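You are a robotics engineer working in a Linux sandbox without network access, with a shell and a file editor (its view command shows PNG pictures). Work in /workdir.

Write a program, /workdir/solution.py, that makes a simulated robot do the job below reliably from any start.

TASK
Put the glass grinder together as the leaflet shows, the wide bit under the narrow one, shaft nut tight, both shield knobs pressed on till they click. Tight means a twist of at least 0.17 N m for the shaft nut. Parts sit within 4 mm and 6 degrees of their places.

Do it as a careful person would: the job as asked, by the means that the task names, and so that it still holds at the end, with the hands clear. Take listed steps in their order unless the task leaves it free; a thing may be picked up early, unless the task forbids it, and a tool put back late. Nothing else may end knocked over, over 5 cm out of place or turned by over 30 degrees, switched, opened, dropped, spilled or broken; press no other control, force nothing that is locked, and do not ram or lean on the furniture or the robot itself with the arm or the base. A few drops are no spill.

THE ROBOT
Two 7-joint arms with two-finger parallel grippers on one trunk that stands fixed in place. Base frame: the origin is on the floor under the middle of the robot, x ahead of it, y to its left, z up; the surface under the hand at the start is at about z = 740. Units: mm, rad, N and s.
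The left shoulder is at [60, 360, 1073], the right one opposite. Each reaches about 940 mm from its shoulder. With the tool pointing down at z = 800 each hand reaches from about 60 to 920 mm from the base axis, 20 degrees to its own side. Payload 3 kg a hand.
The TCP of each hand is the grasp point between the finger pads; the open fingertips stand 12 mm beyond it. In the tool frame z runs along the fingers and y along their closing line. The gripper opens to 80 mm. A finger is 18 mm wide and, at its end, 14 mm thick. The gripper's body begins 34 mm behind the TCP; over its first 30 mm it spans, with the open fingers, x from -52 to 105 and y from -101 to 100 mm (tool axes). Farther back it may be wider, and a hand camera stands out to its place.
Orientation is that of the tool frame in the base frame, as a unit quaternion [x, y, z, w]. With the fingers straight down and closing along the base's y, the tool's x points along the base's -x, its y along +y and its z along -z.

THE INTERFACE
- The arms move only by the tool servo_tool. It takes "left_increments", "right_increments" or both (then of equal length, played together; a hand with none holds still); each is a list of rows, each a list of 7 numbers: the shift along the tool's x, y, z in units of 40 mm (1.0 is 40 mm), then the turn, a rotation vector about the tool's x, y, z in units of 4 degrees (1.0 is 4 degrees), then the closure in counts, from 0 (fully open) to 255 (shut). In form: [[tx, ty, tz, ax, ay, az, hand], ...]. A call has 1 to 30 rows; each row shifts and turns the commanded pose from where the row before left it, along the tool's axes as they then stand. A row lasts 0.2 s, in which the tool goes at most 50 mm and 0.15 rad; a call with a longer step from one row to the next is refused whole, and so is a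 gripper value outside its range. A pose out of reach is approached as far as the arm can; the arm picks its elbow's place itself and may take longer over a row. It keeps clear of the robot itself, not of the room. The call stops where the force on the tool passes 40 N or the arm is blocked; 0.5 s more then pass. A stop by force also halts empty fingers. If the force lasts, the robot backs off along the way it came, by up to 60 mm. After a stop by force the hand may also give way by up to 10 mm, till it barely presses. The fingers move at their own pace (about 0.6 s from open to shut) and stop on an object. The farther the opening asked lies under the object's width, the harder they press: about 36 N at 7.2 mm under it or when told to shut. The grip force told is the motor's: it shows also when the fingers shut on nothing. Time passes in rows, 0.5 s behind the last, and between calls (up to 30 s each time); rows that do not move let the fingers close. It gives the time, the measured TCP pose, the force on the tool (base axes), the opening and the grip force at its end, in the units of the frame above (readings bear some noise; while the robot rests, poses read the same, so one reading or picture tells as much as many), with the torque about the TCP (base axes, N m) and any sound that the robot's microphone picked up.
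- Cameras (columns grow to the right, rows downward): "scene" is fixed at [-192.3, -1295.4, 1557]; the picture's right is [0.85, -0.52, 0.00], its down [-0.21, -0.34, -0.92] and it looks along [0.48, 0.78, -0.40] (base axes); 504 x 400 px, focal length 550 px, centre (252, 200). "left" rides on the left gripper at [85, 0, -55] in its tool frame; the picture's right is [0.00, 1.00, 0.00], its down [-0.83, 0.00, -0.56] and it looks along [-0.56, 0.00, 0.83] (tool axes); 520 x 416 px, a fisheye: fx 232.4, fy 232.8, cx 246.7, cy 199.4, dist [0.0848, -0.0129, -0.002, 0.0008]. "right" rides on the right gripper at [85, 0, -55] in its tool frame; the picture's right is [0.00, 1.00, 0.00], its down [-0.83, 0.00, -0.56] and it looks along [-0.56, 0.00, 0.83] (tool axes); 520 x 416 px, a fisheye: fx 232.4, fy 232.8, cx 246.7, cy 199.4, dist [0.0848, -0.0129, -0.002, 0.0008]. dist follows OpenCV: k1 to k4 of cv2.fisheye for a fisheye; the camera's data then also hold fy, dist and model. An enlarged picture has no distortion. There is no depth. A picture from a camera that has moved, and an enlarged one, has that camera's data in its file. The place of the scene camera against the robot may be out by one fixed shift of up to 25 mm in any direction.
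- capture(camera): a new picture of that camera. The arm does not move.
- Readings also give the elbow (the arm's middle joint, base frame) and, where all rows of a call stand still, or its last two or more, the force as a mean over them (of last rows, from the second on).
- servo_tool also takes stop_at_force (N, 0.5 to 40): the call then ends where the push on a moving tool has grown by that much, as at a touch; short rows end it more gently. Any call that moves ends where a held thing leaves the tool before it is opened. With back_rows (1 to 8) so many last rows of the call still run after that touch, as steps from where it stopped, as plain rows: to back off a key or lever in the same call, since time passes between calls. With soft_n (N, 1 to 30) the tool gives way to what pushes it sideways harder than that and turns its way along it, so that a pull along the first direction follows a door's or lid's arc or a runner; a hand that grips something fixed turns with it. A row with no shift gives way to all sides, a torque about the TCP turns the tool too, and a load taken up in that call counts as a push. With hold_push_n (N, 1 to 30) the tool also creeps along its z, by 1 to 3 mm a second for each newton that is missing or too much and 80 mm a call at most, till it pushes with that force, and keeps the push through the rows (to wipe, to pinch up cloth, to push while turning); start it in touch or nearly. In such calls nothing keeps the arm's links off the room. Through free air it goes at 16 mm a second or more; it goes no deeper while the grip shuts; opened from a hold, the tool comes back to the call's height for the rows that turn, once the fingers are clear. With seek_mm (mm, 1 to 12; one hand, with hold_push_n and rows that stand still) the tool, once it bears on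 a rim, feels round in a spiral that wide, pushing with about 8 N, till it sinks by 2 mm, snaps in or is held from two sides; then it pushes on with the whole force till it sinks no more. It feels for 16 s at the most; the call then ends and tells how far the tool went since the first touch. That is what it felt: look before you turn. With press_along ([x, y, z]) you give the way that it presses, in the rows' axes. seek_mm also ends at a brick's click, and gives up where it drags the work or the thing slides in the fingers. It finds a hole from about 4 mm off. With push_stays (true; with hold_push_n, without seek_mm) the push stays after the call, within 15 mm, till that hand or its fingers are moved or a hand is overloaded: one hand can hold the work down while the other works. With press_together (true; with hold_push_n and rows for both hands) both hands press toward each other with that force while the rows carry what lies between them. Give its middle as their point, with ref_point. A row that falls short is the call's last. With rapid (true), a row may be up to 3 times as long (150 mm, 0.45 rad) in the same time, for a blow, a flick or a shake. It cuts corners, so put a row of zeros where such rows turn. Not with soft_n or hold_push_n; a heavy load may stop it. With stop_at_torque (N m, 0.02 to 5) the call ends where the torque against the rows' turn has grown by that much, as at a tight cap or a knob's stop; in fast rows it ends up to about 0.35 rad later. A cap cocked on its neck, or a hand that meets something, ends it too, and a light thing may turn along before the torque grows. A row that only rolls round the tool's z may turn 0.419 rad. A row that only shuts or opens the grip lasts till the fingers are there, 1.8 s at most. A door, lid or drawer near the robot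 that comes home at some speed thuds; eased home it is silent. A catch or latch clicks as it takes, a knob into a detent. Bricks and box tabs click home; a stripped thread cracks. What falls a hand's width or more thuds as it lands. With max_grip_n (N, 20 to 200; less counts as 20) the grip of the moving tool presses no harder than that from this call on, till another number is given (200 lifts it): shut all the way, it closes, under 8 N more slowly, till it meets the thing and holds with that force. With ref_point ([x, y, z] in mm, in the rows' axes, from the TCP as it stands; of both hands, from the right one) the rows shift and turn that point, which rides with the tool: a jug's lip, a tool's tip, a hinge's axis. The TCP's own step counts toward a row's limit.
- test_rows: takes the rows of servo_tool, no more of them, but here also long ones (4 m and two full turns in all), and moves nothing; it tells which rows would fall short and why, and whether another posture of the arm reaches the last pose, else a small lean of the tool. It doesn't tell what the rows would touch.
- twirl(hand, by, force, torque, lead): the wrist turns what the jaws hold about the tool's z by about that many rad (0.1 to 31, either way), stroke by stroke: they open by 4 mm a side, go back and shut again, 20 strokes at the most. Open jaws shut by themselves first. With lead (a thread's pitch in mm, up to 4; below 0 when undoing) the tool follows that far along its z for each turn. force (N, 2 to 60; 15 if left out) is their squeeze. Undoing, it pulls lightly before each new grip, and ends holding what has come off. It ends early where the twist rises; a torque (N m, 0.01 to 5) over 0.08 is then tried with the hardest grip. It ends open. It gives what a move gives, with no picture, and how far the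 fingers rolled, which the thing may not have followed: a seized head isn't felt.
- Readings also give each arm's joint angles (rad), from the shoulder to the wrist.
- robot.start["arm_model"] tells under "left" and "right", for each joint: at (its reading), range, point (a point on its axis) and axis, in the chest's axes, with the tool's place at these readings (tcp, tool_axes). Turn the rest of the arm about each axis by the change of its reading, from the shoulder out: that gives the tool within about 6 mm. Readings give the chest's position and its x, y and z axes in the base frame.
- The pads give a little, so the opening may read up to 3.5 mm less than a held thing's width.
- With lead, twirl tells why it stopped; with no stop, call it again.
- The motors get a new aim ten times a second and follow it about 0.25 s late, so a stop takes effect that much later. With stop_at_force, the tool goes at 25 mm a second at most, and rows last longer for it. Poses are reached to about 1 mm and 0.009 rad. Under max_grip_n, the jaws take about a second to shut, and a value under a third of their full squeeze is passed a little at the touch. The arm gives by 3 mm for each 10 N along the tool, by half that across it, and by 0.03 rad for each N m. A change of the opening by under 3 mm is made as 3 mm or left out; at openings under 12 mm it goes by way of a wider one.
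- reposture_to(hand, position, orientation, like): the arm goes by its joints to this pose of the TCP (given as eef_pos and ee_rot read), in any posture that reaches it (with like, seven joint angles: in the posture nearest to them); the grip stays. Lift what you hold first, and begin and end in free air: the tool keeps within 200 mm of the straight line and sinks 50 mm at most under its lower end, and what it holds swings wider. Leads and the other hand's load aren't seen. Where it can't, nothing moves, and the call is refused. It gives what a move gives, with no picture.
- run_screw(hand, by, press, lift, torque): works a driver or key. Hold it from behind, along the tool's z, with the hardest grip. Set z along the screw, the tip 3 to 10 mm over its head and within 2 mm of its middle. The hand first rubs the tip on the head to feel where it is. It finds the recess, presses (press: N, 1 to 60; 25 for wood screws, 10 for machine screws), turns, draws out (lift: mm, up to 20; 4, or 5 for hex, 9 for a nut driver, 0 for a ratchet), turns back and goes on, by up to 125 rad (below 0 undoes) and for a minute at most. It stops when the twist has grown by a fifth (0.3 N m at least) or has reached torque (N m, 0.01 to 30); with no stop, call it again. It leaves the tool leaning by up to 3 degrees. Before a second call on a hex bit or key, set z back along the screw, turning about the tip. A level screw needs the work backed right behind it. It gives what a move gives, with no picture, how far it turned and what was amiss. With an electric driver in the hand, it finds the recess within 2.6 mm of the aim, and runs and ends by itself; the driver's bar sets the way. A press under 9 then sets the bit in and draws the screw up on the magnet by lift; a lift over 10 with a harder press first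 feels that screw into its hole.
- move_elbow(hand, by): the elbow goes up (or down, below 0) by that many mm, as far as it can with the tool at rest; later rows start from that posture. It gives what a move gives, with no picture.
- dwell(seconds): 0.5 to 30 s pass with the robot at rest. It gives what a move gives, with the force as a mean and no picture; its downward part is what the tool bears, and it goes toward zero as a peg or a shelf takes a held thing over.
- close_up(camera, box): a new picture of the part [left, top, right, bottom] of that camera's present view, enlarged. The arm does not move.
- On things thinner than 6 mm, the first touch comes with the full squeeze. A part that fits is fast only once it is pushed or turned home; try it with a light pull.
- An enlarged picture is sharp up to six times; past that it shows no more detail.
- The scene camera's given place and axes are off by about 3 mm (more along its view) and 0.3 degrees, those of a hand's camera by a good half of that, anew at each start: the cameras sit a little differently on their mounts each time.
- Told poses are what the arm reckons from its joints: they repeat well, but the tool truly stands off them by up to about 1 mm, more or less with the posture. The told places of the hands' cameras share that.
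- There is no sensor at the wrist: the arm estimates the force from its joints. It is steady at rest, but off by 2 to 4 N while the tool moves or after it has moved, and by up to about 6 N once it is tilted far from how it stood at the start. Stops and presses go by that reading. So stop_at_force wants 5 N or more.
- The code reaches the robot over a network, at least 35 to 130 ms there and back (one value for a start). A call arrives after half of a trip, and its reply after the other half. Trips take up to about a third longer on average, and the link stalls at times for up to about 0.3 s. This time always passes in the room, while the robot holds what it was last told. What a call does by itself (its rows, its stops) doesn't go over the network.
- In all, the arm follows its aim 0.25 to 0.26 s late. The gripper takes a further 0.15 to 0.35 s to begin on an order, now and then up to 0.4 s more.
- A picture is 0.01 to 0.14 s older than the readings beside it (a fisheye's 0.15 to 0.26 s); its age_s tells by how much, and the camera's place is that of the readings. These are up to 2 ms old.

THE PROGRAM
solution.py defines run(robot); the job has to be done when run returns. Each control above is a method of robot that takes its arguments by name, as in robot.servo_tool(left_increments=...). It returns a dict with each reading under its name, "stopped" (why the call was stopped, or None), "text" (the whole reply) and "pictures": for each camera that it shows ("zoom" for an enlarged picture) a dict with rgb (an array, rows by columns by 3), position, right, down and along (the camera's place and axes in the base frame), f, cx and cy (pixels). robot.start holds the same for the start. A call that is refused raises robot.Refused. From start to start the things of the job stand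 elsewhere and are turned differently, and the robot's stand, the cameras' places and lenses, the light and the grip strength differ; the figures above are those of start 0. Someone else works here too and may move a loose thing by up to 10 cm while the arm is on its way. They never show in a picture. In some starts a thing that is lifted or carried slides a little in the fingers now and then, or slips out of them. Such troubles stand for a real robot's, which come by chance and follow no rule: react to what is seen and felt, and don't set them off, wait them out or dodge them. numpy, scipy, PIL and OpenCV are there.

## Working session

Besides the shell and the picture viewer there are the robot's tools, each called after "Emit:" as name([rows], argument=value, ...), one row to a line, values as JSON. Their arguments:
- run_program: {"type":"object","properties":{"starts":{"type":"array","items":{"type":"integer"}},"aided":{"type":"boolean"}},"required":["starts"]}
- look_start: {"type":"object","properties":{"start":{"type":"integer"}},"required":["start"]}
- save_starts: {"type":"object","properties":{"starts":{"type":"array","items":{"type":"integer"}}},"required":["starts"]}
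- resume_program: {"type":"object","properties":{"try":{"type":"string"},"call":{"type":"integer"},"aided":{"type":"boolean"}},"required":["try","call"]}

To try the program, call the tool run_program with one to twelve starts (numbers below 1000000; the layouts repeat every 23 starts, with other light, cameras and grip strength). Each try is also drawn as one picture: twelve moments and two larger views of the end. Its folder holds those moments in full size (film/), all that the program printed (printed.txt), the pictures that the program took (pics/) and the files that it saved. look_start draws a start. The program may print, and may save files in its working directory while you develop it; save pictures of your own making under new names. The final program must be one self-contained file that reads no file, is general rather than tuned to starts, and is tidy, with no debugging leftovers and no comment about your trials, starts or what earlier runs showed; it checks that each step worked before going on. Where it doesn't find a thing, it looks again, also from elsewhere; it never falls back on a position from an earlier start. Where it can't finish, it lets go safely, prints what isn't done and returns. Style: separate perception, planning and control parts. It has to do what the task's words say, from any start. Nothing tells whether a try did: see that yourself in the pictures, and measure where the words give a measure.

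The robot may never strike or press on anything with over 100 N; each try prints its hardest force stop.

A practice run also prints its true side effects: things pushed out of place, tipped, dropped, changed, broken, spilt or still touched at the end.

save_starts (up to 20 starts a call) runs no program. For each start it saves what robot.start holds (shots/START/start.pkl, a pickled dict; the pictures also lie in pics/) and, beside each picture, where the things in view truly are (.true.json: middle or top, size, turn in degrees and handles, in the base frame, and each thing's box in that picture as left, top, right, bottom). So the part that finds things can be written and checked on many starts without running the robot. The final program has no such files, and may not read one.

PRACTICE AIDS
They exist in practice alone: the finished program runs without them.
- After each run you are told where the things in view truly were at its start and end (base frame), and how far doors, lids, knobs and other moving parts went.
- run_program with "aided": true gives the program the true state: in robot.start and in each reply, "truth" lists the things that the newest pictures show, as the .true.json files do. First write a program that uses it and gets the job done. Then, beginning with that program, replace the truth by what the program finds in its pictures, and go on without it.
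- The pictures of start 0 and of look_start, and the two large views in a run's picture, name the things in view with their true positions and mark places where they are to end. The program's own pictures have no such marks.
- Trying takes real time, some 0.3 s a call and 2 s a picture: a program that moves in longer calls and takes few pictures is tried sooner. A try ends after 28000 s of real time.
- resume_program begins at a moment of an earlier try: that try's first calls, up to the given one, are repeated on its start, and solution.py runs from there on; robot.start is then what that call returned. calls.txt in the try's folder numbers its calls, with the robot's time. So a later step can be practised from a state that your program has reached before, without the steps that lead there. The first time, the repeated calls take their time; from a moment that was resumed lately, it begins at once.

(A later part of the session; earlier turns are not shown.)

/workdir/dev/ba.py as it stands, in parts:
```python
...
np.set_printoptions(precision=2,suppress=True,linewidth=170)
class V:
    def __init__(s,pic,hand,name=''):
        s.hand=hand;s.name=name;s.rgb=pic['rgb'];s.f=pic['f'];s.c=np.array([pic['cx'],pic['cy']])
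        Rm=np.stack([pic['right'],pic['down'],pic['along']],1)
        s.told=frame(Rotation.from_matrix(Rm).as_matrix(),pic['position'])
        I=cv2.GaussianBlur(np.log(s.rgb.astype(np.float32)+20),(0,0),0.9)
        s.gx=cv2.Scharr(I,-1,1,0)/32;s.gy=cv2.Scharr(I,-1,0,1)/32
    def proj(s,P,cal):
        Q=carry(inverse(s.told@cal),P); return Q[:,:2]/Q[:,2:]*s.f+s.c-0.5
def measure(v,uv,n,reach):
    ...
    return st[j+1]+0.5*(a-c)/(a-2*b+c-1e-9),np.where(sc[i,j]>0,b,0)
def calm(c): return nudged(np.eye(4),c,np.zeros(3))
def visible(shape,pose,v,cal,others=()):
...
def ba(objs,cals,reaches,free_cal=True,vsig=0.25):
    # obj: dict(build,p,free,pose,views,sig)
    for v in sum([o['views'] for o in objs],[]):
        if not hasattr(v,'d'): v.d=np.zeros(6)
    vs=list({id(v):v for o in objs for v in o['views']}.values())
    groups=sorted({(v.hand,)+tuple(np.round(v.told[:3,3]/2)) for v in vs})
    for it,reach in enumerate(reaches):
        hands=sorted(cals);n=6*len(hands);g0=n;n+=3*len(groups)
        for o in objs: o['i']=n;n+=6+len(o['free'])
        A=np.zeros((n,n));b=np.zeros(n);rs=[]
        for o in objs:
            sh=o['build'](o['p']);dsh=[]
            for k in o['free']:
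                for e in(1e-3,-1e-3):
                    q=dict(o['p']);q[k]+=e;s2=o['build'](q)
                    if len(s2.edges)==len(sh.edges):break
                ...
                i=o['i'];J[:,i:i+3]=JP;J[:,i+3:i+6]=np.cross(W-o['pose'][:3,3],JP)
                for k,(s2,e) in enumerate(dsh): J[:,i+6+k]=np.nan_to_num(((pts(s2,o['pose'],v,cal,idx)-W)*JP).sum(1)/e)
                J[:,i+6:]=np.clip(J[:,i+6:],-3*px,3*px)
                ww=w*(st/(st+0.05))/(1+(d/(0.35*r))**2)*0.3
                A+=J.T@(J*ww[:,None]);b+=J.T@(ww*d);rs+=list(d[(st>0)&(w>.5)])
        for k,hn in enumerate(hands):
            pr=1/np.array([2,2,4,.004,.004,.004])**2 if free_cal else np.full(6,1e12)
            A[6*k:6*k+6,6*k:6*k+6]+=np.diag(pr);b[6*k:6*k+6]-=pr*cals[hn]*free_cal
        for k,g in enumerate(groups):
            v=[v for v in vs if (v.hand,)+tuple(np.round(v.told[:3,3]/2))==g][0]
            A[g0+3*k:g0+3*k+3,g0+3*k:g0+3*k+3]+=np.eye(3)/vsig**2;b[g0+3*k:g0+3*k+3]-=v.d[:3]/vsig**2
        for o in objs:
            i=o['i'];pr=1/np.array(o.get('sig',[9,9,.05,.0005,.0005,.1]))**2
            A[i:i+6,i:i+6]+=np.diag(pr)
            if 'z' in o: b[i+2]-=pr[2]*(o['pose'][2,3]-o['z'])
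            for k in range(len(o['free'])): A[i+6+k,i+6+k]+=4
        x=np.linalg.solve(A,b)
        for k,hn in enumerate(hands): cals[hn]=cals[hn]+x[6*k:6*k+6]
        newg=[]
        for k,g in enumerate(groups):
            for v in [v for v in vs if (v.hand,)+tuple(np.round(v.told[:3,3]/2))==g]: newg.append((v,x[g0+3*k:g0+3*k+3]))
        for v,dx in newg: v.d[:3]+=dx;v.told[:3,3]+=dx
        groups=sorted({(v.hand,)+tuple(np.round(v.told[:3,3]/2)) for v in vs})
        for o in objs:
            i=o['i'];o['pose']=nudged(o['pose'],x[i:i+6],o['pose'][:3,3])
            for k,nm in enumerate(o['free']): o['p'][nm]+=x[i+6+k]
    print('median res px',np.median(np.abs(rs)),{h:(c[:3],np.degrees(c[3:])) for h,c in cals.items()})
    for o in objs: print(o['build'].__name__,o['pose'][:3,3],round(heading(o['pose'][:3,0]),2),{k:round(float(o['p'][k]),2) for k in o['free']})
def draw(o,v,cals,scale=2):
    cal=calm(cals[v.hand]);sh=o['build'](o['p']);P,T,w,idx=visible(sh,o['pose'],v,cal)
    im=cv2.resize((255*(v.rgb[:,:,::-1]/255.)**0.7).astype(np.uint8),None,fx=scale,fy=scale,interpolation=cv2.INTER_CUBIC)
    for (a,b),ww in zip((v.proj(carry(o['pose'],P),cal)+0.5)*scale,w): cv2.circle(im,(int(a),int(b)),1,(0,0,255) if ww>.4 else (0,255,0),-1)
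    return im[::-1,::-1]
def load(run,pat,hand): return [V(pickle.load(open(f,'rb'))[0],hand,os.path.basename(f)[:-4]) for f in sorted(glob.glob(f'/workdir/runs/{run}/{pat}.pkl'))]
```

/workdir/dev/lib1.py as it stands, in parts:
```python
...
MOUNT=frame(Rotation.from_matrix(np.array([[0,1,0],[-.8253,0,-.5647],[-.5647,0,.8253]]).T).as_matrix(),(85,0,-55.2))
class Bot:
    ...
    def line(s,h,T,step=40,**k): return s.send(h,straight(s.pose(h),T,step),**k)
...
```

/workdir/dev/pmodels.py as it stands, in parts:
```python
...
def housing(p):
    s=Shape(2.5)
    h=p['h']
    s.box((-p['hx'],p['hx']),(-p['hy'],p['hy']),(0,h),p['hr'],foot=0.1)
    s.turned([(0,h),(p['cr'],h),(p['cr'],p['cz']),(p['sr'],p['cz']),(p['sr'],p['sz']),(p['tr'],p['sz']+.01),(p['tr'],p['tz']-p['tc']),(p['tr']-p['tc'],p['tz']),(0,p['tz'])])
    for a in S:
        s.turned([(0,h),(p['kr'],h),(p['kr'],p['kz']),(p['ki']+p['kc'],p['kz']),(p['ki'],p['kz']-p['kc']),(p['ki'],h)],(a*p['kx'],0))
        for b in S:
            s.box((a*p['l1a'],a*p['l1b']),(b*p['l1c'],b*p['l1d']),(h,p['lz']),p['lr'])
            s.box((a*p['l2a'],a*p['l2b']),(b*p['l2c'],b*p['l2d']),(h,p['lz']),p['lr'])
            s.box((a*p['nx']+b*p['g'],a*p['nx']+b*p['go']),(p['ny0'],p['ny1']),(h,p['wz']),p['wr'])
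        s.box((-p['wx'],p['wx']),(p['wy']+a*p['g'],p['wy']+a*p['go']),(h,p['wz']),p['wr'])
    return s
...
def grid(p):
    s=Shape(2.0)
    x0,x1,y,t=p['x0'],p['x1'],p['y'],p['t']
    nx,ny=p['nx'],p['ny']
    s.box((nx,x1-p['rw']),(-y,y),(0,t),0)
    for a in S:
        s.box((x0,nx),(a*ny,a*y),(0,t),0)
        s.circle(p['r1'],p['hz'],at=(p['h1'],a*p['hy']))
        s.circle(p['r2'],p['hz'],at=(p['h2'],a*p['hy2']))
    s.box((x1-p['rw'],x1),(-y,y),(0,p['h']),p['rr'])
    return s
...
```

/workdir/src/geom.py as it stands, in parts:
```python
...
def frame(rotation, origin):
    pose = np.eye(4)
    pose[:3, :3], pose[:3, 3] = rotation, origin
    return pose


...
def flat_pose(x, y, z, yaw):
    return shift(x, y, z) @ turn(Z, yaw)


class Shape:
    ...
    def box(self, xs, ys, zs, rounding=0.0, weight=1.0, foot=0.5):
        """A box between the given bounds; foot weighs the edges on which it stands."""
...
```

```bash
cd /workdir/dev; python3 - <<'E'
s=open('ba.py').read()
s=s.replace("def __init__(s,pic,hand,name=''):","def __init__(s,data,hand,name=''):\n        pic,rd,hand=data")
s=s.replace("        I=cv2.Gauss","""        s.tool=frame(s.told[:3,:3]@MOUNT[:3,:3].T,rd[hand+'_eef_pos']);s.told=s.tool@MOUNT;s.width=rd[hand+'_grip_width']
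        I=cv2.Gauss""")
s=s.replace("class V:","MOUNT=frame(Rotation.from_matrix(np.array([[0,1,0],[-.8253,0,-.5647],[-.5647,0,.8253]]).T).as_matrix(),(85,0,-55))\nclass V:")
s=s.replace("V(pickle.load(open(f,'rb'))[0],hand","V(pickle.load(open(f,'rb')),hand")
s=s.replace("groups=sorted({(v.hand,)+tuple(np.round(v.told[:3,3]/2)) for v in vs})","groups=sorted({gk(v) for v in vs})").replace("(v.hand,)+tuple(np.round(v.told[:3,3]/2))","gk(v)")
s=s.replace("def calm","def gk(v): return (v.hand,)+tuple(np.round(v.tool[:3,3]))\ndef calm")
s=s.replace("cv2.resize((255","cv2.resize((255").replace("def draw(o,v,cals,scale=2)","def draw(o,v,cals,scale=1.5)")
open('ba.py','w').write(s)
s=open('pmodels.py').read()
s=s.replace("s.box((-p['hx'],p['hx']),(-p['hy'],p['hy']),(0,h),p['hr'],foot=0.1)","s.box((-p['hx'],p['hx']),(p['hy0'],p['hy1']),(0,h),p['hr'],foot=0.3)")
s=s.replace("""    s.box((nx,x1-p['rw']),(-y,y),(0,t),0)
    for a in S:
        s.box((x0,nx),(a*ny,a*y),(0,t),0)
""","""    s.box((nx,x1-p['rw']),(-y,y),(0,t),0,weight=0)
    for z,n in((0,-Z),(t,Z)):
        s.line((nx,-ny,z),(nx,ny,z),n,-X)
        for a in S:
            s.line((x0,a*y,z),(x1-4,a*y,z),n,a*Y).line((x0,a*ny,z),(x0,a*y,z),n,-X).line((x0,a*ny,z),(nx,a*ny,z),n,-a*Y)
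    for a in S:
        s.box((x0,nx),(a*ny,a*y),(0,t),0,weight=0)
""")
open('pmodels.py','w').write(s)
E
cat > fit1.py <<'E'
from ba import *
from pmodels import *
r='009_start0'
H=dict(build=housing,p=dict(h=70,hx=120,hy0=-90,hy1=100,hr=3,cr=6.3,cz=87,sr=4,sz=139,tr=4,tz=150,tc=0.8,kr=10,kz=94,ki=6.4,kc=1.2,kx=106,l1a=91,l1b=95,l1c=55,l1d=75,l2a=68,l2b=88,l2c=76,l2d=80,lz=77,lr=1.8,nx=102.5,g=1.9,go=5.4,ny0=17,ny1=80,wz=84,wr=1.5,wx=84,wy=90),free=[],pose=flat_pose(665,185.5,740,-0.7),views=load(r,'H*','left'),z=740)
T=dict(build=tray,p=dict(x=90,y=75,h=25,w=3,f=4,wr=.3,hr=11,hz=15,hi=7.3,pr=5.5,pz=25,qr=3,qz=30,qc=.8,px=68,py=52,ox=15.5,ix=12.5,cy=23,iy=8.6,oy=11.6,kz=11,kr=1),free=[],pose=flat_pose(564.5,450,740,41.5),views=load(r,'T*','left'),z=740)
G=dict(build=grid,p=dict(x0=-44.5,x1=44.5,y=75,t=5,nx=-28.5,ny=34,rw=3,h=17,rr=1,r1=3.6,r2=3.3,hz=4.5,h1=23,h2=-5,hy=52,hy2=52),free=[],pose=flat_pose(765,392,740,8),views=load(r,'G*','left'),z=740)
Sh=dict(build=shield,p=dict(x=120,y=40,t=4,hx=30,hy=6,h=20,hr=1.5,r=4,kx=106),free=[],pose=flat_pose(563.5,656.5,740,3),views=[v for v in load(r,'S*','left') if v.name[1]!='3'],z=740)
objs=[H,T,G,Sh];cals={'left':np.array([0,0,2.,0,0,0])}
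ba([T,Sh],cals,[5,4,3,3,2,2,1.5,1])
ba(objs,cals,[3,2,2,1.5,1,1])
for o in objs: o['free']=[k for k in o['p'] if k not in('hr' if o is not T else '','lr','wr','kr' if o is T else '','rr','tc','qc') and not(o in(T,Sh,G) and k in('x','y'))]
ba(objs,cals,[2,2,1.5,1.5,1,1,1,.7,.7,.5,.5])
pickle.dump((objs,cals),open('fit1.pk','wb'))
print([ (v.name,v.d[:3]) for o in objs for v in o['views'] if '_' not in v.name])
g=lambda o,n:draw(o,[v for v in o['views'] if v.name==n][0],cals)
cv2.imwrite('/tmp/l1.png',np.vstack([np.hstack([g(H,'H2_1'),g(H,'H5_3')]),np.hstack([g(T,'T1_0'),g(G,'G1_0')])]))
E
time python3 fit1.py
```

```text
median res px 0.4966982417964676 {'left': (array([-0.55,  0.05, -0.74]), array([ 0.64, -0.29,  0.26]))}
tray [565.76 450.58 739.98] 41.02 {}
shield [564.44 656.45 740.  ] 2.44 {}
median res px 0.6831539228044299 {'left': (array([-1.1 , -1.35, -0.9 ]), array([ 0.35, -0.22,  0.  ]))}
housing [665.43 185.21 739.93] -0.84 {}
tray [566.02 450.28 739.96] 41.26 {}
grid [765.54 391.86 740.05] 7.81 {}
shield [564.42 656.18 740.01] 2.68 {}Traceback (most recent call last):
  File "/workdir/dev/fit1.py", line 12, in <module>
    ba(objs,cals,[2,2,1.5,1.5,1,1,1,.7,.7,.5,.5])
    ~~^^^^^^^^^^^^^^^^^^^^^^^^^^^^^^^^^^^^^^^^^^^
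  File "/workdir/dev/ba.py", line 73, in ba
    for k,(s2,e) in enumerate(dsh): J[:,i+6+k]=np.nan_to_num(((pts(s2,o['pose'],v,cal,idx)-W)*JP).sum(1)/e)
                                                               ~~~^^^^^^^^^^^^^^^^^^^^^^^^
  File "/workdir/dev/ba.py", line 40, in pts
    return carry(pose,F[idx])
                      ~^^^^^
IndexError: index 2550 is out of bounds for axis 0 with size 2550

real	0m5.104s
user	0m9.044s
sys	0m0.376s
```

View /tmp/l1.png

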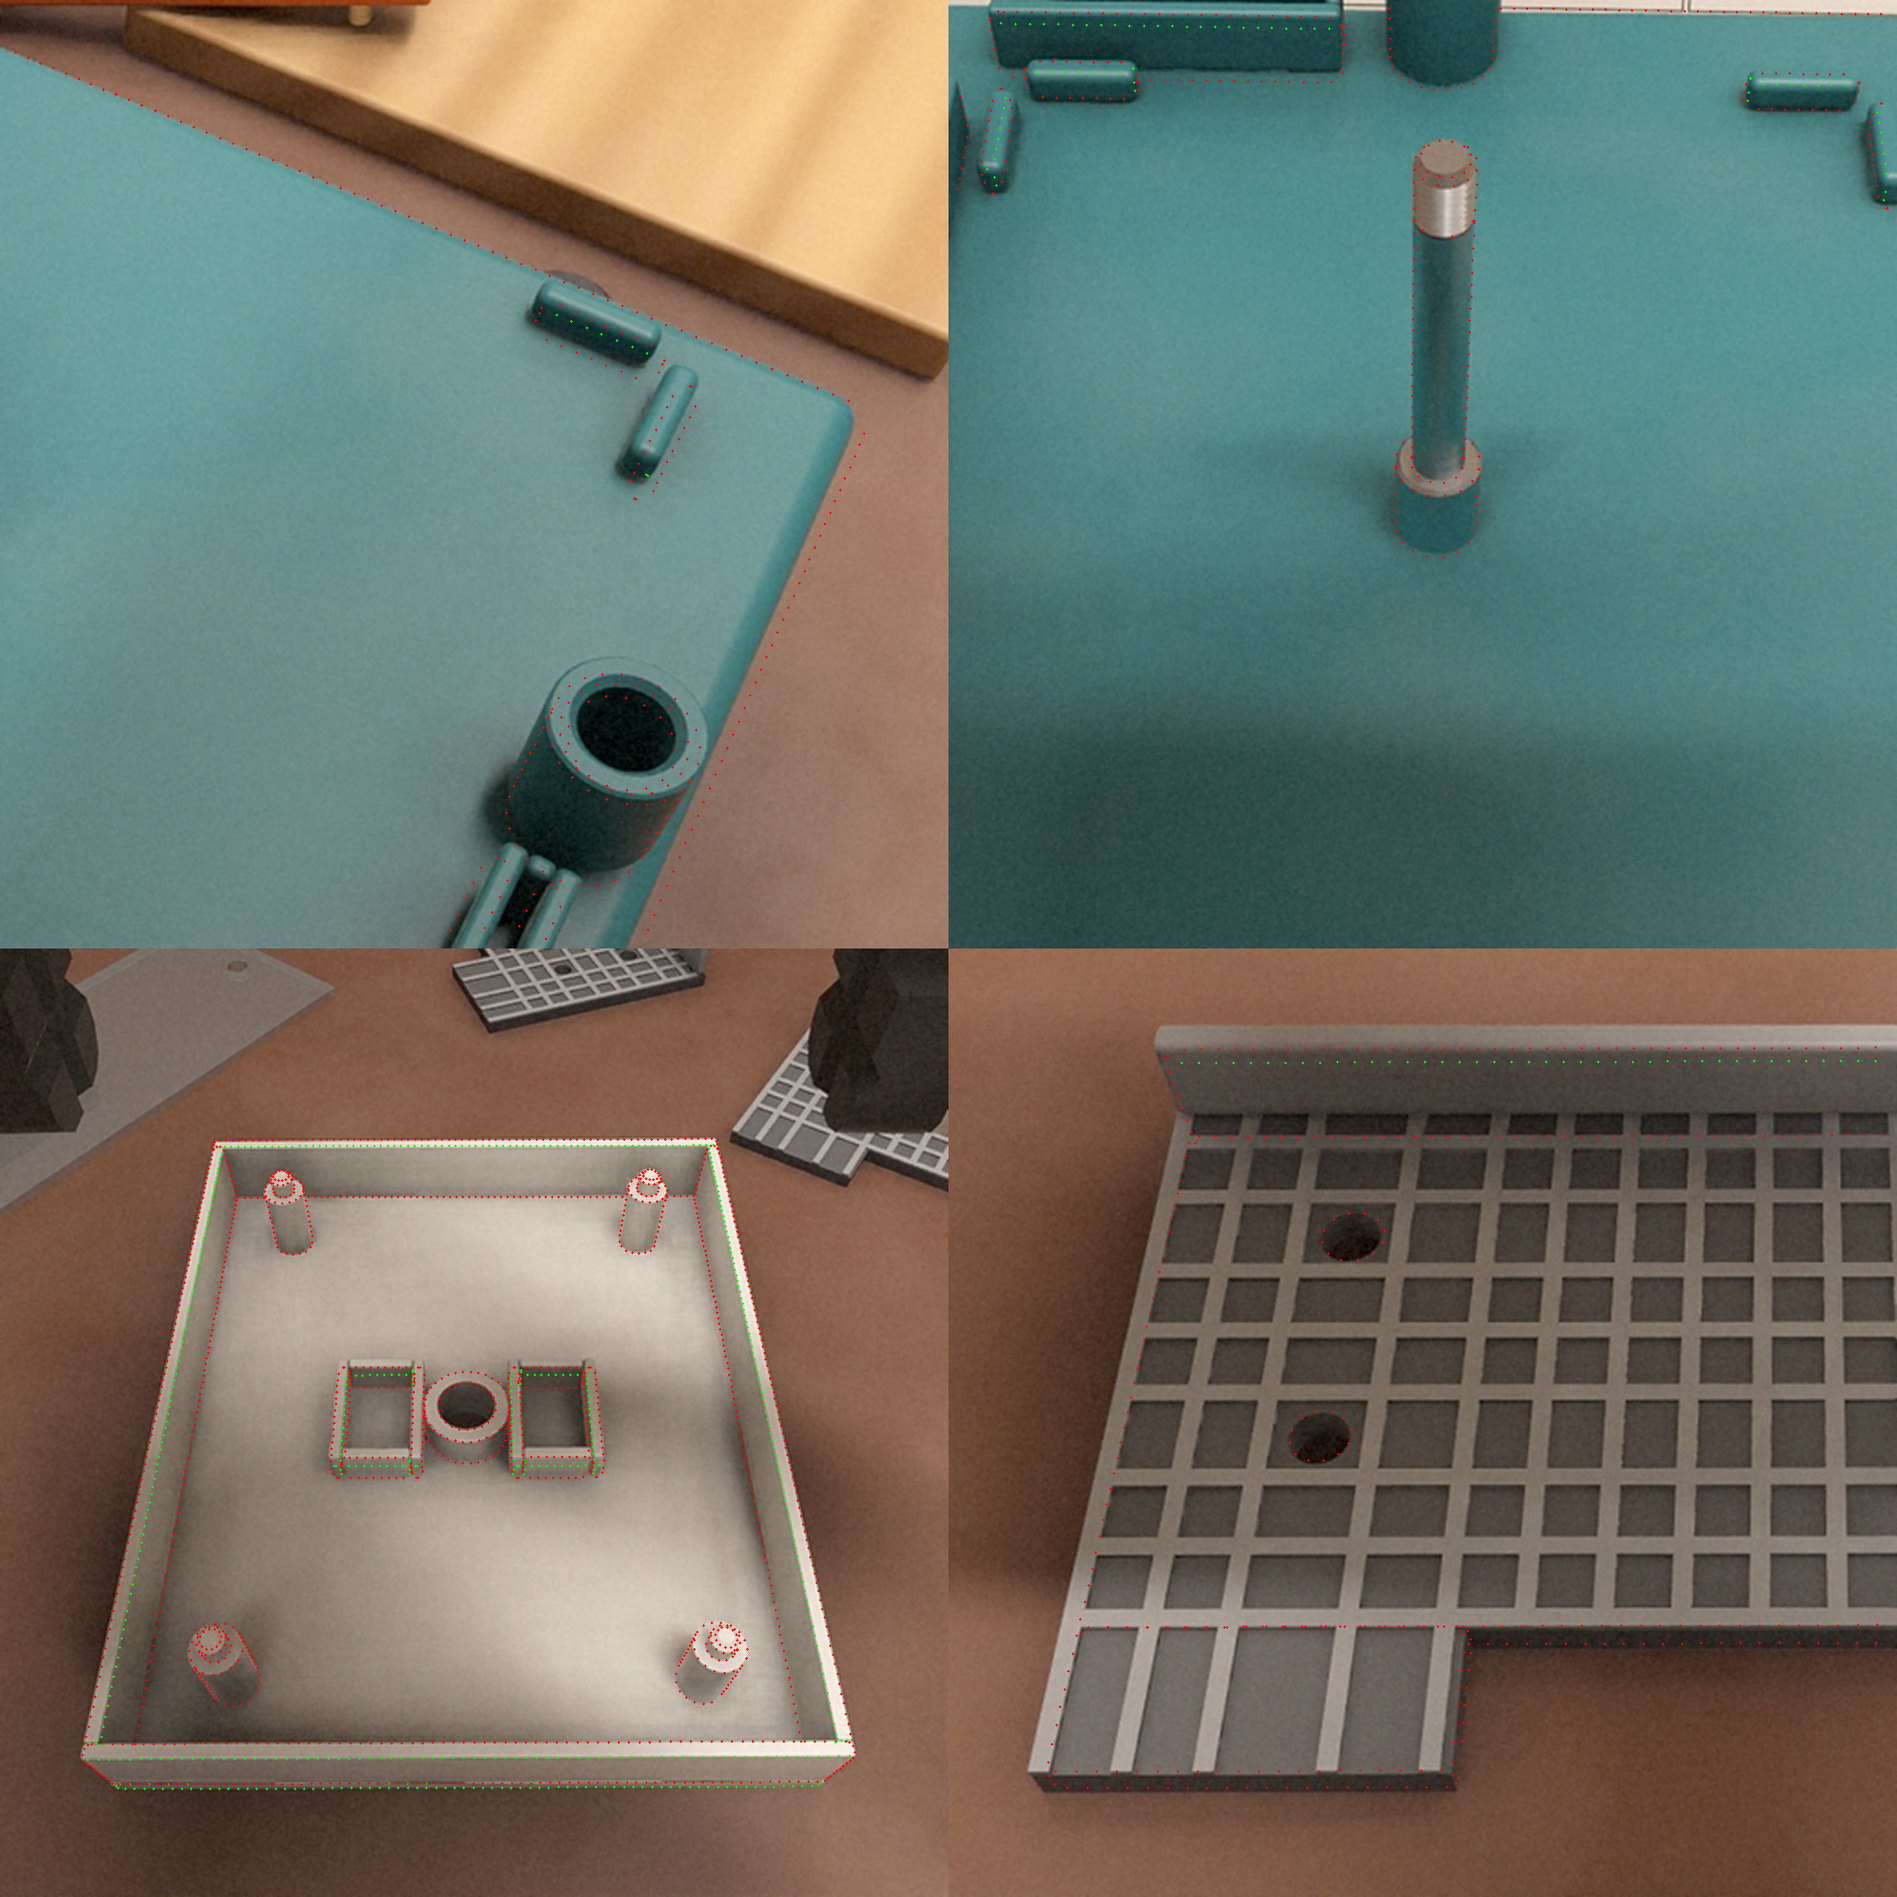

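```bash
cd /workdir/dev; python3 - <<'E'
s=open('ba.py').read()
s=s.replace("return Q[:,:2]/Q[:,2:]*s.f+s.c-0.5","return Q[:,:2]/Q[:,2:]*s.f*(1+FS[s.hand])+s.c-0.5")
s=s.replace("class V:","FS={'left':0.,'right':0.};FSIG=[0.01]\nclass V:")
s=s.replace("n=6*len(hands);g0=n","n=7*len(hands);g0=n")
s=s.replace("                gi=g0","                J[:,6*len(hands)+hands.index(v.hand)]=((uv-v.c)*nn).sum(1)\n                gi=g0")
s=s.replace("        for k,g in enumerate(groups):\n            v=","        for k,hn in enumerate(hands): j=6*len(hands)+k;A[j,j]+=1/FSIG[0]**2;b[j]-=FS[hn]/FSIG[0]**2\n        for k,g in enumerate(groups):\n            v=")
s=s.replace("cals[hn]=cals[hn]+x[6*k:6*k+6]","cals[hn]=cals[hn]+x[6*k:6*k+6];FS[hn]+=x[6*len(hands)+k]")
s=s.replace("print('median res px',","print(FS,'median res px',")
s=s.replace("    vs=list(","    for o in objs:\n        for k in o['free']: o['p'][k]+=np.random.uniform(-.02,.02)\n    vs=list(")
open('ba.py','w').write(s)
E
sed -i 's/ba(objs,cals,\[2,2,1.5,1.5,1,1,1,.7,.7,.5,.5\])/ba(objs,cals,[3,3,2,2,2,1.5,1.5,1.5,1,1,1,1,.7,.7,.5,.5])/' fit1.py; time python3 fit1.py
```

```text
{'left': np.float64(-0.04206076196407379), 'right': 0.0} median res px 0.5211314980547742 {'left': (array([-0.51,  1.48,  8.61]), array([ 1.11, -0.31,  0.18]))}
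tray [565.62 450.25 739.96] 41.14 {}
shield [564.18 656.32 740.03] 2.5 {}
{'left': np.float64(-0.015643942304330985), 'right': 0.0} median res px 0.5734702264450171 {'left': (array([-1.12, -1.58,  2.73]), array([ 0.38, -0.21,  0.  ]))}
housing [665.58 185.26 739.98] -0.88 {}
tray [565.63 449.96 739.92] 41.3 {}
grid [765.45 391.9  740.05] 7.84 {}
shield [564.27 656.1  740.01] 2.68 {}
{'left': np.float64(-0.0017095196027018637), 'right': 0.0} median res px 0.2547620992457522 {'left': (array([-1.11, -2.94, -0.01]), array([ 0.12, -0.21,  0.02]))}
housing [665.73 184.74 740.  ] -0.93 {'h': 69.48, 'hx': 119.5, 'hy0': -89.37, 'hy1': 99.34, 'cr': 6.38, 'cz': 85.43, 'sr': 3.95, 'sz': 139.74, 'tr': 3.93, 'tz': 150.02, 'kr': 10.29, 'kz': 91.11, 'ki': 6.24, 'kc': 0.05, 'kx': 106.95, 'l1a': 90.78, 'l1b': 95.92, 'l1c': 55.1, 'l1d': 74.86, 'l2a': 68.13, 'l2b': 87.83, 'l2c': 75.75, 'l2d': 80.91, 'lz': 77.11, 'nx': 101.71, 'g': 1.83, 'go': 5.4, 'ny0': 18.21, 'ny1': 81.63, 'wz': 84.29, 'wx': 83.69, 'wy': 89.96}
tray [565.48 449.87 740.  ] 41.27 {'h': 23.92, 'w': 3.03, 'f': 3.82, 'hr': 10.92, 'hz': 13.79, 'hi': 7.35, 'pr': 5.48, 'pz': 24.13, 'qr': 3.02, 'qz': 29.56, 'px': 67.99, 'py': 51.97, 'ox': 15.8, 'ix': 12.45, 'cy': 22.78, 'iy': 8.55, 'oy': 11.53, 'kz': 10.04}
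grid [765.3  391.77 739.97] 7.82 {'x0': -44.52, 'x1': 44.86, 't': 4.92, 'nx': -28.71, 'ny': 34.79, 'rw': 4.25, 'h': 16.85, 'r1': 3.47, 'r2': 3.26, 'hz': 4.02, 'h1': 22.85, 'h2': -5.13, 'hy': 51.93, 'hy2': 51.95}
shield [564.1  656.09 740.01] 2.65 {'t': 3.53, 'hx': 29.86, 'hy': 5.92, 'h': 19.52, 'r': 3.95, 'kx': 107.01}
[('H0', array([0.13, 0.13, 0.13])), ('H1', array([-0.12,  0.05, -0.  ])), ('H2', array([-0.04, -0.15, -0.03])), ('H3', array([0.11, 0.06, 0.25])), ('H4', array([-0.24, -0.02, -0.15])), ('H5', array([ 0.04, -0.  , -0.16])), ('H6', array([ 0.12, -0.06, -0.06])), ('T0', array([-0.06, -0.26,  0.23])), ('T1', array([-0.17,  0.1 , -0.21])), ('T2', array([ 0.  ,  0.08, -0.03])), ('T3', array([0.2 , 0.05, 0.12])), ('T4', array([ 0.02,  0.03, -0.09])), ('G0', array([-0.6 ,  0.15, -0.22])), ('G1', array([ 1.55, -0.28,  1.13])), ('G2', array([-0.49,  0.17, -0.15])), ('G3', array([-0.46, -0.04, -0.1 ])), ('S0', array([0.16, 0.24, 0.18])), ('S1', array([-0.28,  0.04, -0.02])), ('S2', array([ 0.12, -0.28, -0.41]))]
real	0m42.812s
user	1m19.000s
sys	0m1.294s
```

```bash
cd /workdir; ls -la . src dev runs; cat src/geom.py
```

```text
.:
total 68
drwxr-xr-x  8 agent agent  4096 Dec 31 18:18 .
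drwxr-xr-x 22 root  root   4096 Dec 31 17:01 ..
drwxr-xr-x  2 agent agent  4096 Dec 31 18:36 dev
-rw-r--r--  1 agent agent   749 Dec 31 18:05 lay.py
-rw-r--r--  1 agent agent   523 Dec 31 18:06 lay2.py
drwxr-xr-x  2 agent agent  4096 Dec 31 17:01 pics
drwxr-xr-x  9 agent agent  4096 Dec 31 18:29 runs
drwxr-xr-x 25 agent agent  4096 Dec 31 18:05 shots
-rw-r--r--  1 agent agent 21983 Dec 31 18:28 solution.py
drwxr-xr-x  2 agent agent  4096 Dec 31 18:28 src
drwxr-xr-x  3 agent agent  4096 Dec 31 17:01 start0

dev:
total 527712
drwxr-xr-x 2 agent agent      4096 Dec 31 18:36 .
drwxr-xr-x 8 agent agent      4096 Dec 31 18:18 ..
-rw-r--r-- 1 agent agent      6639 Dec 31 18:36 ba.py
-rw-r--r-- 1 agent agent       280 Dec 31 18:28 build.py
-rw-r--r-- 1 agent agent      3843 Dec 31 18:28 e1.py
-rw-r--r-- 1 agent agent 540313136 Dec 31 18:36 fit1.pk
-rw-r--r-- 1 agent agent      1682 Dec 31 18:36 fit1.py
-rw-r--r-- 1 agent agent      3224 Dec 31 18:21 lib0.py
-rw-r--r-- 1 agent agent      2463 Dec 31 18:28 lib1.py
-rw-r--r-- 1 agent agent       400 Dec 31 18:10 mont.py
-rw-r--r-- 1 agent agent      2483 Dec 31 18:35 pmodels.py
-rw-r--r-- 1 agent agent       873 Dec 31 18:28 t2.py
-rw-r--r-- 1 agent agent      1409 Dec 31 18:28 t_kin.py
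-rw-r--r-- 1 agent agent       851 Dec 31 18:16 tri.py

runs:
total 36
drwxr-xr-x 9 agent agent 4096 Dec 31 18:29 .
drwxr-xr-x 8 agent agent 4096 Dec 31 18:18 ..
drwxr-xr-x 4 agent agent 4096 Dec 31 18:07 003_start0
drwxr-xr-x 4 agent agent 4096 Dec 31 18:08 004_start0
drwxr-xr-x 4 agent agent 4096 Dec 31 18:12 005_start0
drwxr-xr-x 4 agent agent 4096 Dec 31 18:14 006_start0
drwxr-xr-x 4 agent agent 4096 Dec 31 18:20 007_start0
drwxr-xr-x 4 agent agent 4096 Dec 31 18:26 008_start0
drwxr-xr-x 4 agent agent 4096 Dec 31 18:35 009_start0

src:
total 28
drwxr-xr-x 2 agent agent 4096 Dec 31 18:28 .
drwxr-xr-x 8 agent agent 4096 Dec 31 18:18 ..
-rw-r--r-- 1 agent agent 9076 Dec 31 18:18 geom.py
-rw-r--r-- 1 agent agent 6615 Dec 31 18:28 kin.py
import itertools
import math
from dataclasses import dataclass, field

import cv2
import numpy as np
from scipy.spatial.transform import Rotation

# ======================================================================
# GEOMETRY: poses are 4 x 4 matrices in mm; angles are in degrees
# ======================================================================

X, Y, Z = np.eye(3)


def shift(x=0.0, y=0.0, z=0.0):
    pose = np.eye(4)
    pose[:3, 3] = x, y, z
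    return pose


def turn(axis, degrees):
    pose = np.eye(4)
    pose[:3, :3] = cv2.Rodrigues(np.asarray(axis, float) * math.radians(degrees))[0]
    return pose


def frame(rotation, origin):
    pose = np.eye(4)
    pose[:3, :3], pose[:3, 3] = rotation, origin
    return pose


def inverse(pose):
    return frame(pose[:3, :3].T, -pose[:3, :3].T @ pose[:3, 3])


def moved(pose, offset):
    return frame(pose[:3, :3], pose[:3, 3] + offset)


def carry(pose, points):
    return np.asarray(points, float) @ pose[:3, :3].T + pose[:3, 3]


def unit(vectors):
    vectors = np.asarray(vectors, float)
    return vectors / (np.linalg.norm(vectors, axis=-1, keepdims=True) + 1e-12)


def length(vector):
    return float(np.linalg.norm(vector))


def rotvec(rotation):
    return Rotation.from_matrix(rotation).as_rotvec()


def nudged(pose, step, about):
    """The pose shifted by step[:3] and turned by the rotation vector step[3:] about a point."""
    rotation = cv2.Rodrigues(np.asarray(step[3:], float))[0]
    return frame(rotation @ pose[:3, :3], about + rotation @ (pose[:3, 3] - about) + step[:3])


def angle_between(a, b):
    return math.degrees(math.acos(np.clip(np.dot(unit(a), unit(b)), -1.0, 1.0)))


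def gap(a, b):
    """Distance and angle between two poses."""
    cosine = (np.trace(a[:3, :3].T @ b[:3, :3]) - 1) / 2
    return length(a[:3, 3] - b[:3, 3]), math.degrees(math.acos(np.clip(cosine, -1.0, 1.0)))


def between(a, b, share):
    rotation = a[:3, :3] @ cv2.Rodrigues(rotvec(a[:3, :3].T @ b[:3, :3]) * share)[0]
    return frame(rotation, a[:3, 3] + share * (b[:3, 3] - a[:3, 3]))


def heading(vector):
    return math.degrees(math.atan2(vector[1], vector[0]))


def flat_pose(x, y, z, yaw):
    return shift(x, y, z) @ turn(Z, yaw)


class Shape:
    """A rigid body of boxes and turned pieces: its edges for the cameras, its bulk for the planner."""

    def __init__(self, spacing):
        self.spacing = spacing
        self.boxes = np.zeros((0, 2, 3))
        self.rods = np.zeros((0, 5))
        self.skin = np.zeros((0, 3))
        # Edge samples: point, tangent, the two face normals, radius, side of a round flank, weight.
        self.edges = np.zeros((0, 15))

    def _add_edges(self, points, tangent, first, second, radius=0.0, side=0.0, weight=1.0):
        rows = np.zeros((len(points), 15))
        rows[:, 0:3], rows[:, 3:6], rows[:, 6:9], rows[:, 9:12] = points, tangent, first, second
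        rows[:, 12:] = radius, side, weight
        if weight > 0:
            self.edges = np.vstack([self.edges, rows])

    def _along(self, a, b):
        count = max(2, round(length(np.subtract(b, a)) / self.spacing))
        return np.array(a) + np.outer((np.arange(count) + 0.5) / count, np.subtract(b, a))

    def line(self, a, b, first, second, weight=1.0):
        self._add_edges(self._along(a, b), unit(np.subtract(b, a)), first, second, weight=weight)
        return self

    def box(self, xs, ys, zs, rounding=0.0, weight=1.0, foot=0.5):
        """A box between the given bounds; foot weighs the edges on which it stands."""
        low, high = np.sort(np.array([xs, ys, zs], float), axis=1).T
        self.boxes = np.vstack([self.boxes, [[low, high]]])
        ends = (low + rounding, high - rounding)
        for axis in range(3):
            i, j = (axis + 1) % 3, (axis + 2) % 3
            for si, sj in itertools.product((0, 1), repeat=2):
                a = np.zeros(3)
                a[i], a[j] = ends[si][i], ends[sj][j]
                b = a.copy()
                a[axis], b[axis] = ends[0][axis], ends[1][axis]
                first, second = np.eye(3)[i] * (2 * si - 1), np.eye(3)[j] * (2 * sj - 1)
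                share = foot if first[2] + second[2] < 0 else 1.0
                self._add_edges(self._along(a, b), np.eye(3)[axis], first, second, rounding, 0, weight * share)
        ticks = [np.linspace(a, b, math.ceil((b - a) / (2 * self.spacing + 2)) + 1) for a, b in zip(low, high)]
        grid = np.stack(np.meshgrid(*ticks), -1).reshape(-1, 3)
        self.skin = np.vstack([self.skin, grid[((grid == low) | (grid == high)).any(1)]])
        return self

    def circle(self, radius, z, first=(0, 1), second=(-1, 0), at=(0, 0), weight=1.0):
        """A round edge between two faces, whose normals are given as (outward, upward)."""
        count = max(12, round(2 * math.pi * radius / self.spacing))
        angles = (np.arange(count) + 0.5) * 2 * math.pi / count
        out = np.stack([np.cos(angles), np.sin(angles), 0 * angles], 1)
        self._add_edges(out * radius + (*at, z), np.cross(Z, out), out * first[0] + Z * first[1],
                        out * second[0] + Z * second[1], weight=weight)
        return self

    def turned(self, profile, at=(0, 0), weight=1.0, foot=0.5):
        """A body of revolution; the profile of (radius, z) runs outward, upward and then inward."""
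        profile = np.array(profile, float)
        steps = np.diff(profile, axis=0)
        normals = unit(np.stack([steps[:, 1], -steps[:, 0]], 1))
        for k in range(1, len(profile) - 1):
            share = foot if profile[k, 1] == profile[:, 1].min() else 1.0
            self.circle(*profile[k], normals[k - 1], normals[k], at, weight * share)
        for (r0, z0), (r1, z1) in zip(profile[:-1], profile[1:]):
            if z1 <= z0:
                continue
            self.rods = np.vstack([self.rods, [*at, min(r0, r1), z0, z1]])
            if r0 == r1:
                for side in (-1, 1):
                    self._add_edges(self._along((*at, z0), (*at, z1)), Z, 0, 0, r0, side, weight)
            ring = np.linspace(0, 2 * math.pi, max(8, round(r0 * 1.5)), endpoint=False)
            for share in np.linspace(0, 1, math.ceil((z1 - z0) / 5) + 1):
                r, z = r0 + share * (r1 - r0), z0 + share * (z1 - z0)
                self.skin = np.vstack([self.skin, np.stack([r * np.cos(ring), r * np.sin(ring), 0 * ring], 1) + (*at, z)])
        return self

    def hides(self, points, eye, lead=2.0):
        """For each point (own frame): does this body stand between it and the eye?"""
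        way = eye - points
        far = np.linalg.norm(way, axis=1, keepdims=True)
        way = way / far + 1e-9
        hidden = np.zeros(len(points), bool)
        if len(self.boxes):
            a = (self.boxes[None, :, 0] + 0.45 - points[:, None]) / way[:, None]
            b = (self.boxes[None, :, 1] - 0.45 - points[:, None]) / way[:, None]
            enter, leave = np.minimum(a, b).max(2), np.maximum(a, b).min(2)
            hidden |= (np.maximum(enter, lead) < np.minimum(leave, far)).any(1)
        if len(self.rods):
            offset = points[:, None, :2] - self.rods[None, :, :2]
            slope = (way[:, :2] ** 2).sum(1, keepdims=True) + 1e-12
            middle = -(offset * way[:, None, :2]).sum(2) / slope
            square = middle ** 2 - ((offset ** 2).sum(2) - (self.rods[:, 2] - 0.3) ** 2) / slope
            half = np.sqrt(np.maximum(square, 0))
            a = (self.rods[None, :, 3] - points[:, 2:]) / way[:, 2:]
            b = (self.rods[None, :, 4] - points[:, 2:]) / way[:, 2:]
            enter = np.maximum(middle - half, np.minimum(a, b))
            leave = np.minimum(middle + half, np.maximum(a, b))
            hidden |= (np.maximum(enter, lead) < np.minimum(leave, far)).any(1)
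        return hidden

    def outline(self, eye):
        """Edges that face the eye (own frame): points, tangents, weights, which are silhouettes, indices."""
        point, tangent, first, second = (self.edges[:, k:k + 3] for k in (0, 3, 6, 9))
        radius, side, weight = self.edges[:, 12:].T
        look = eye - point
        across = look - tangent * (look * tangent).sum(1, keepdims=True)
        sideways = unit(np.cross(tangent, look))
        ridge = unit(first + second)
        facing = np.stack([(first * unit(look)).sum(1), (second * unit(look)).sum(1)])
        flank = side != 0
        contour = flank | (facing.min(0) < 0.05)
        sign = np.where(flank, side, np.sign((sideways * ridge).sum(1)))
        sine = np.clip(radius / (np.linalg.norm(across, axis=1) + 1e-9), 0, 1)[:, None]
        grazing = sideways * sign[:, None] * np.sqrt(1 - sine ** 2) + unit(across) * sine
        point = point + radius[:, None] * np.where(contour[:, None], grazing, ridge)
        weight = weight * np.where(contour, 1.0, 1 / (1 + 2 * radius) ** 2)
        weight = weight * np.clip(np.linalg.norm(across, axis=1) / np.linalg.norm(look, axis=1) * 3, 0, 1)
        keep = np.flatnonzero(flank | (facing.max(0) > 0.05))
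        return point[keep], tangent[keep], weight[keep], contour[keep], keep
```

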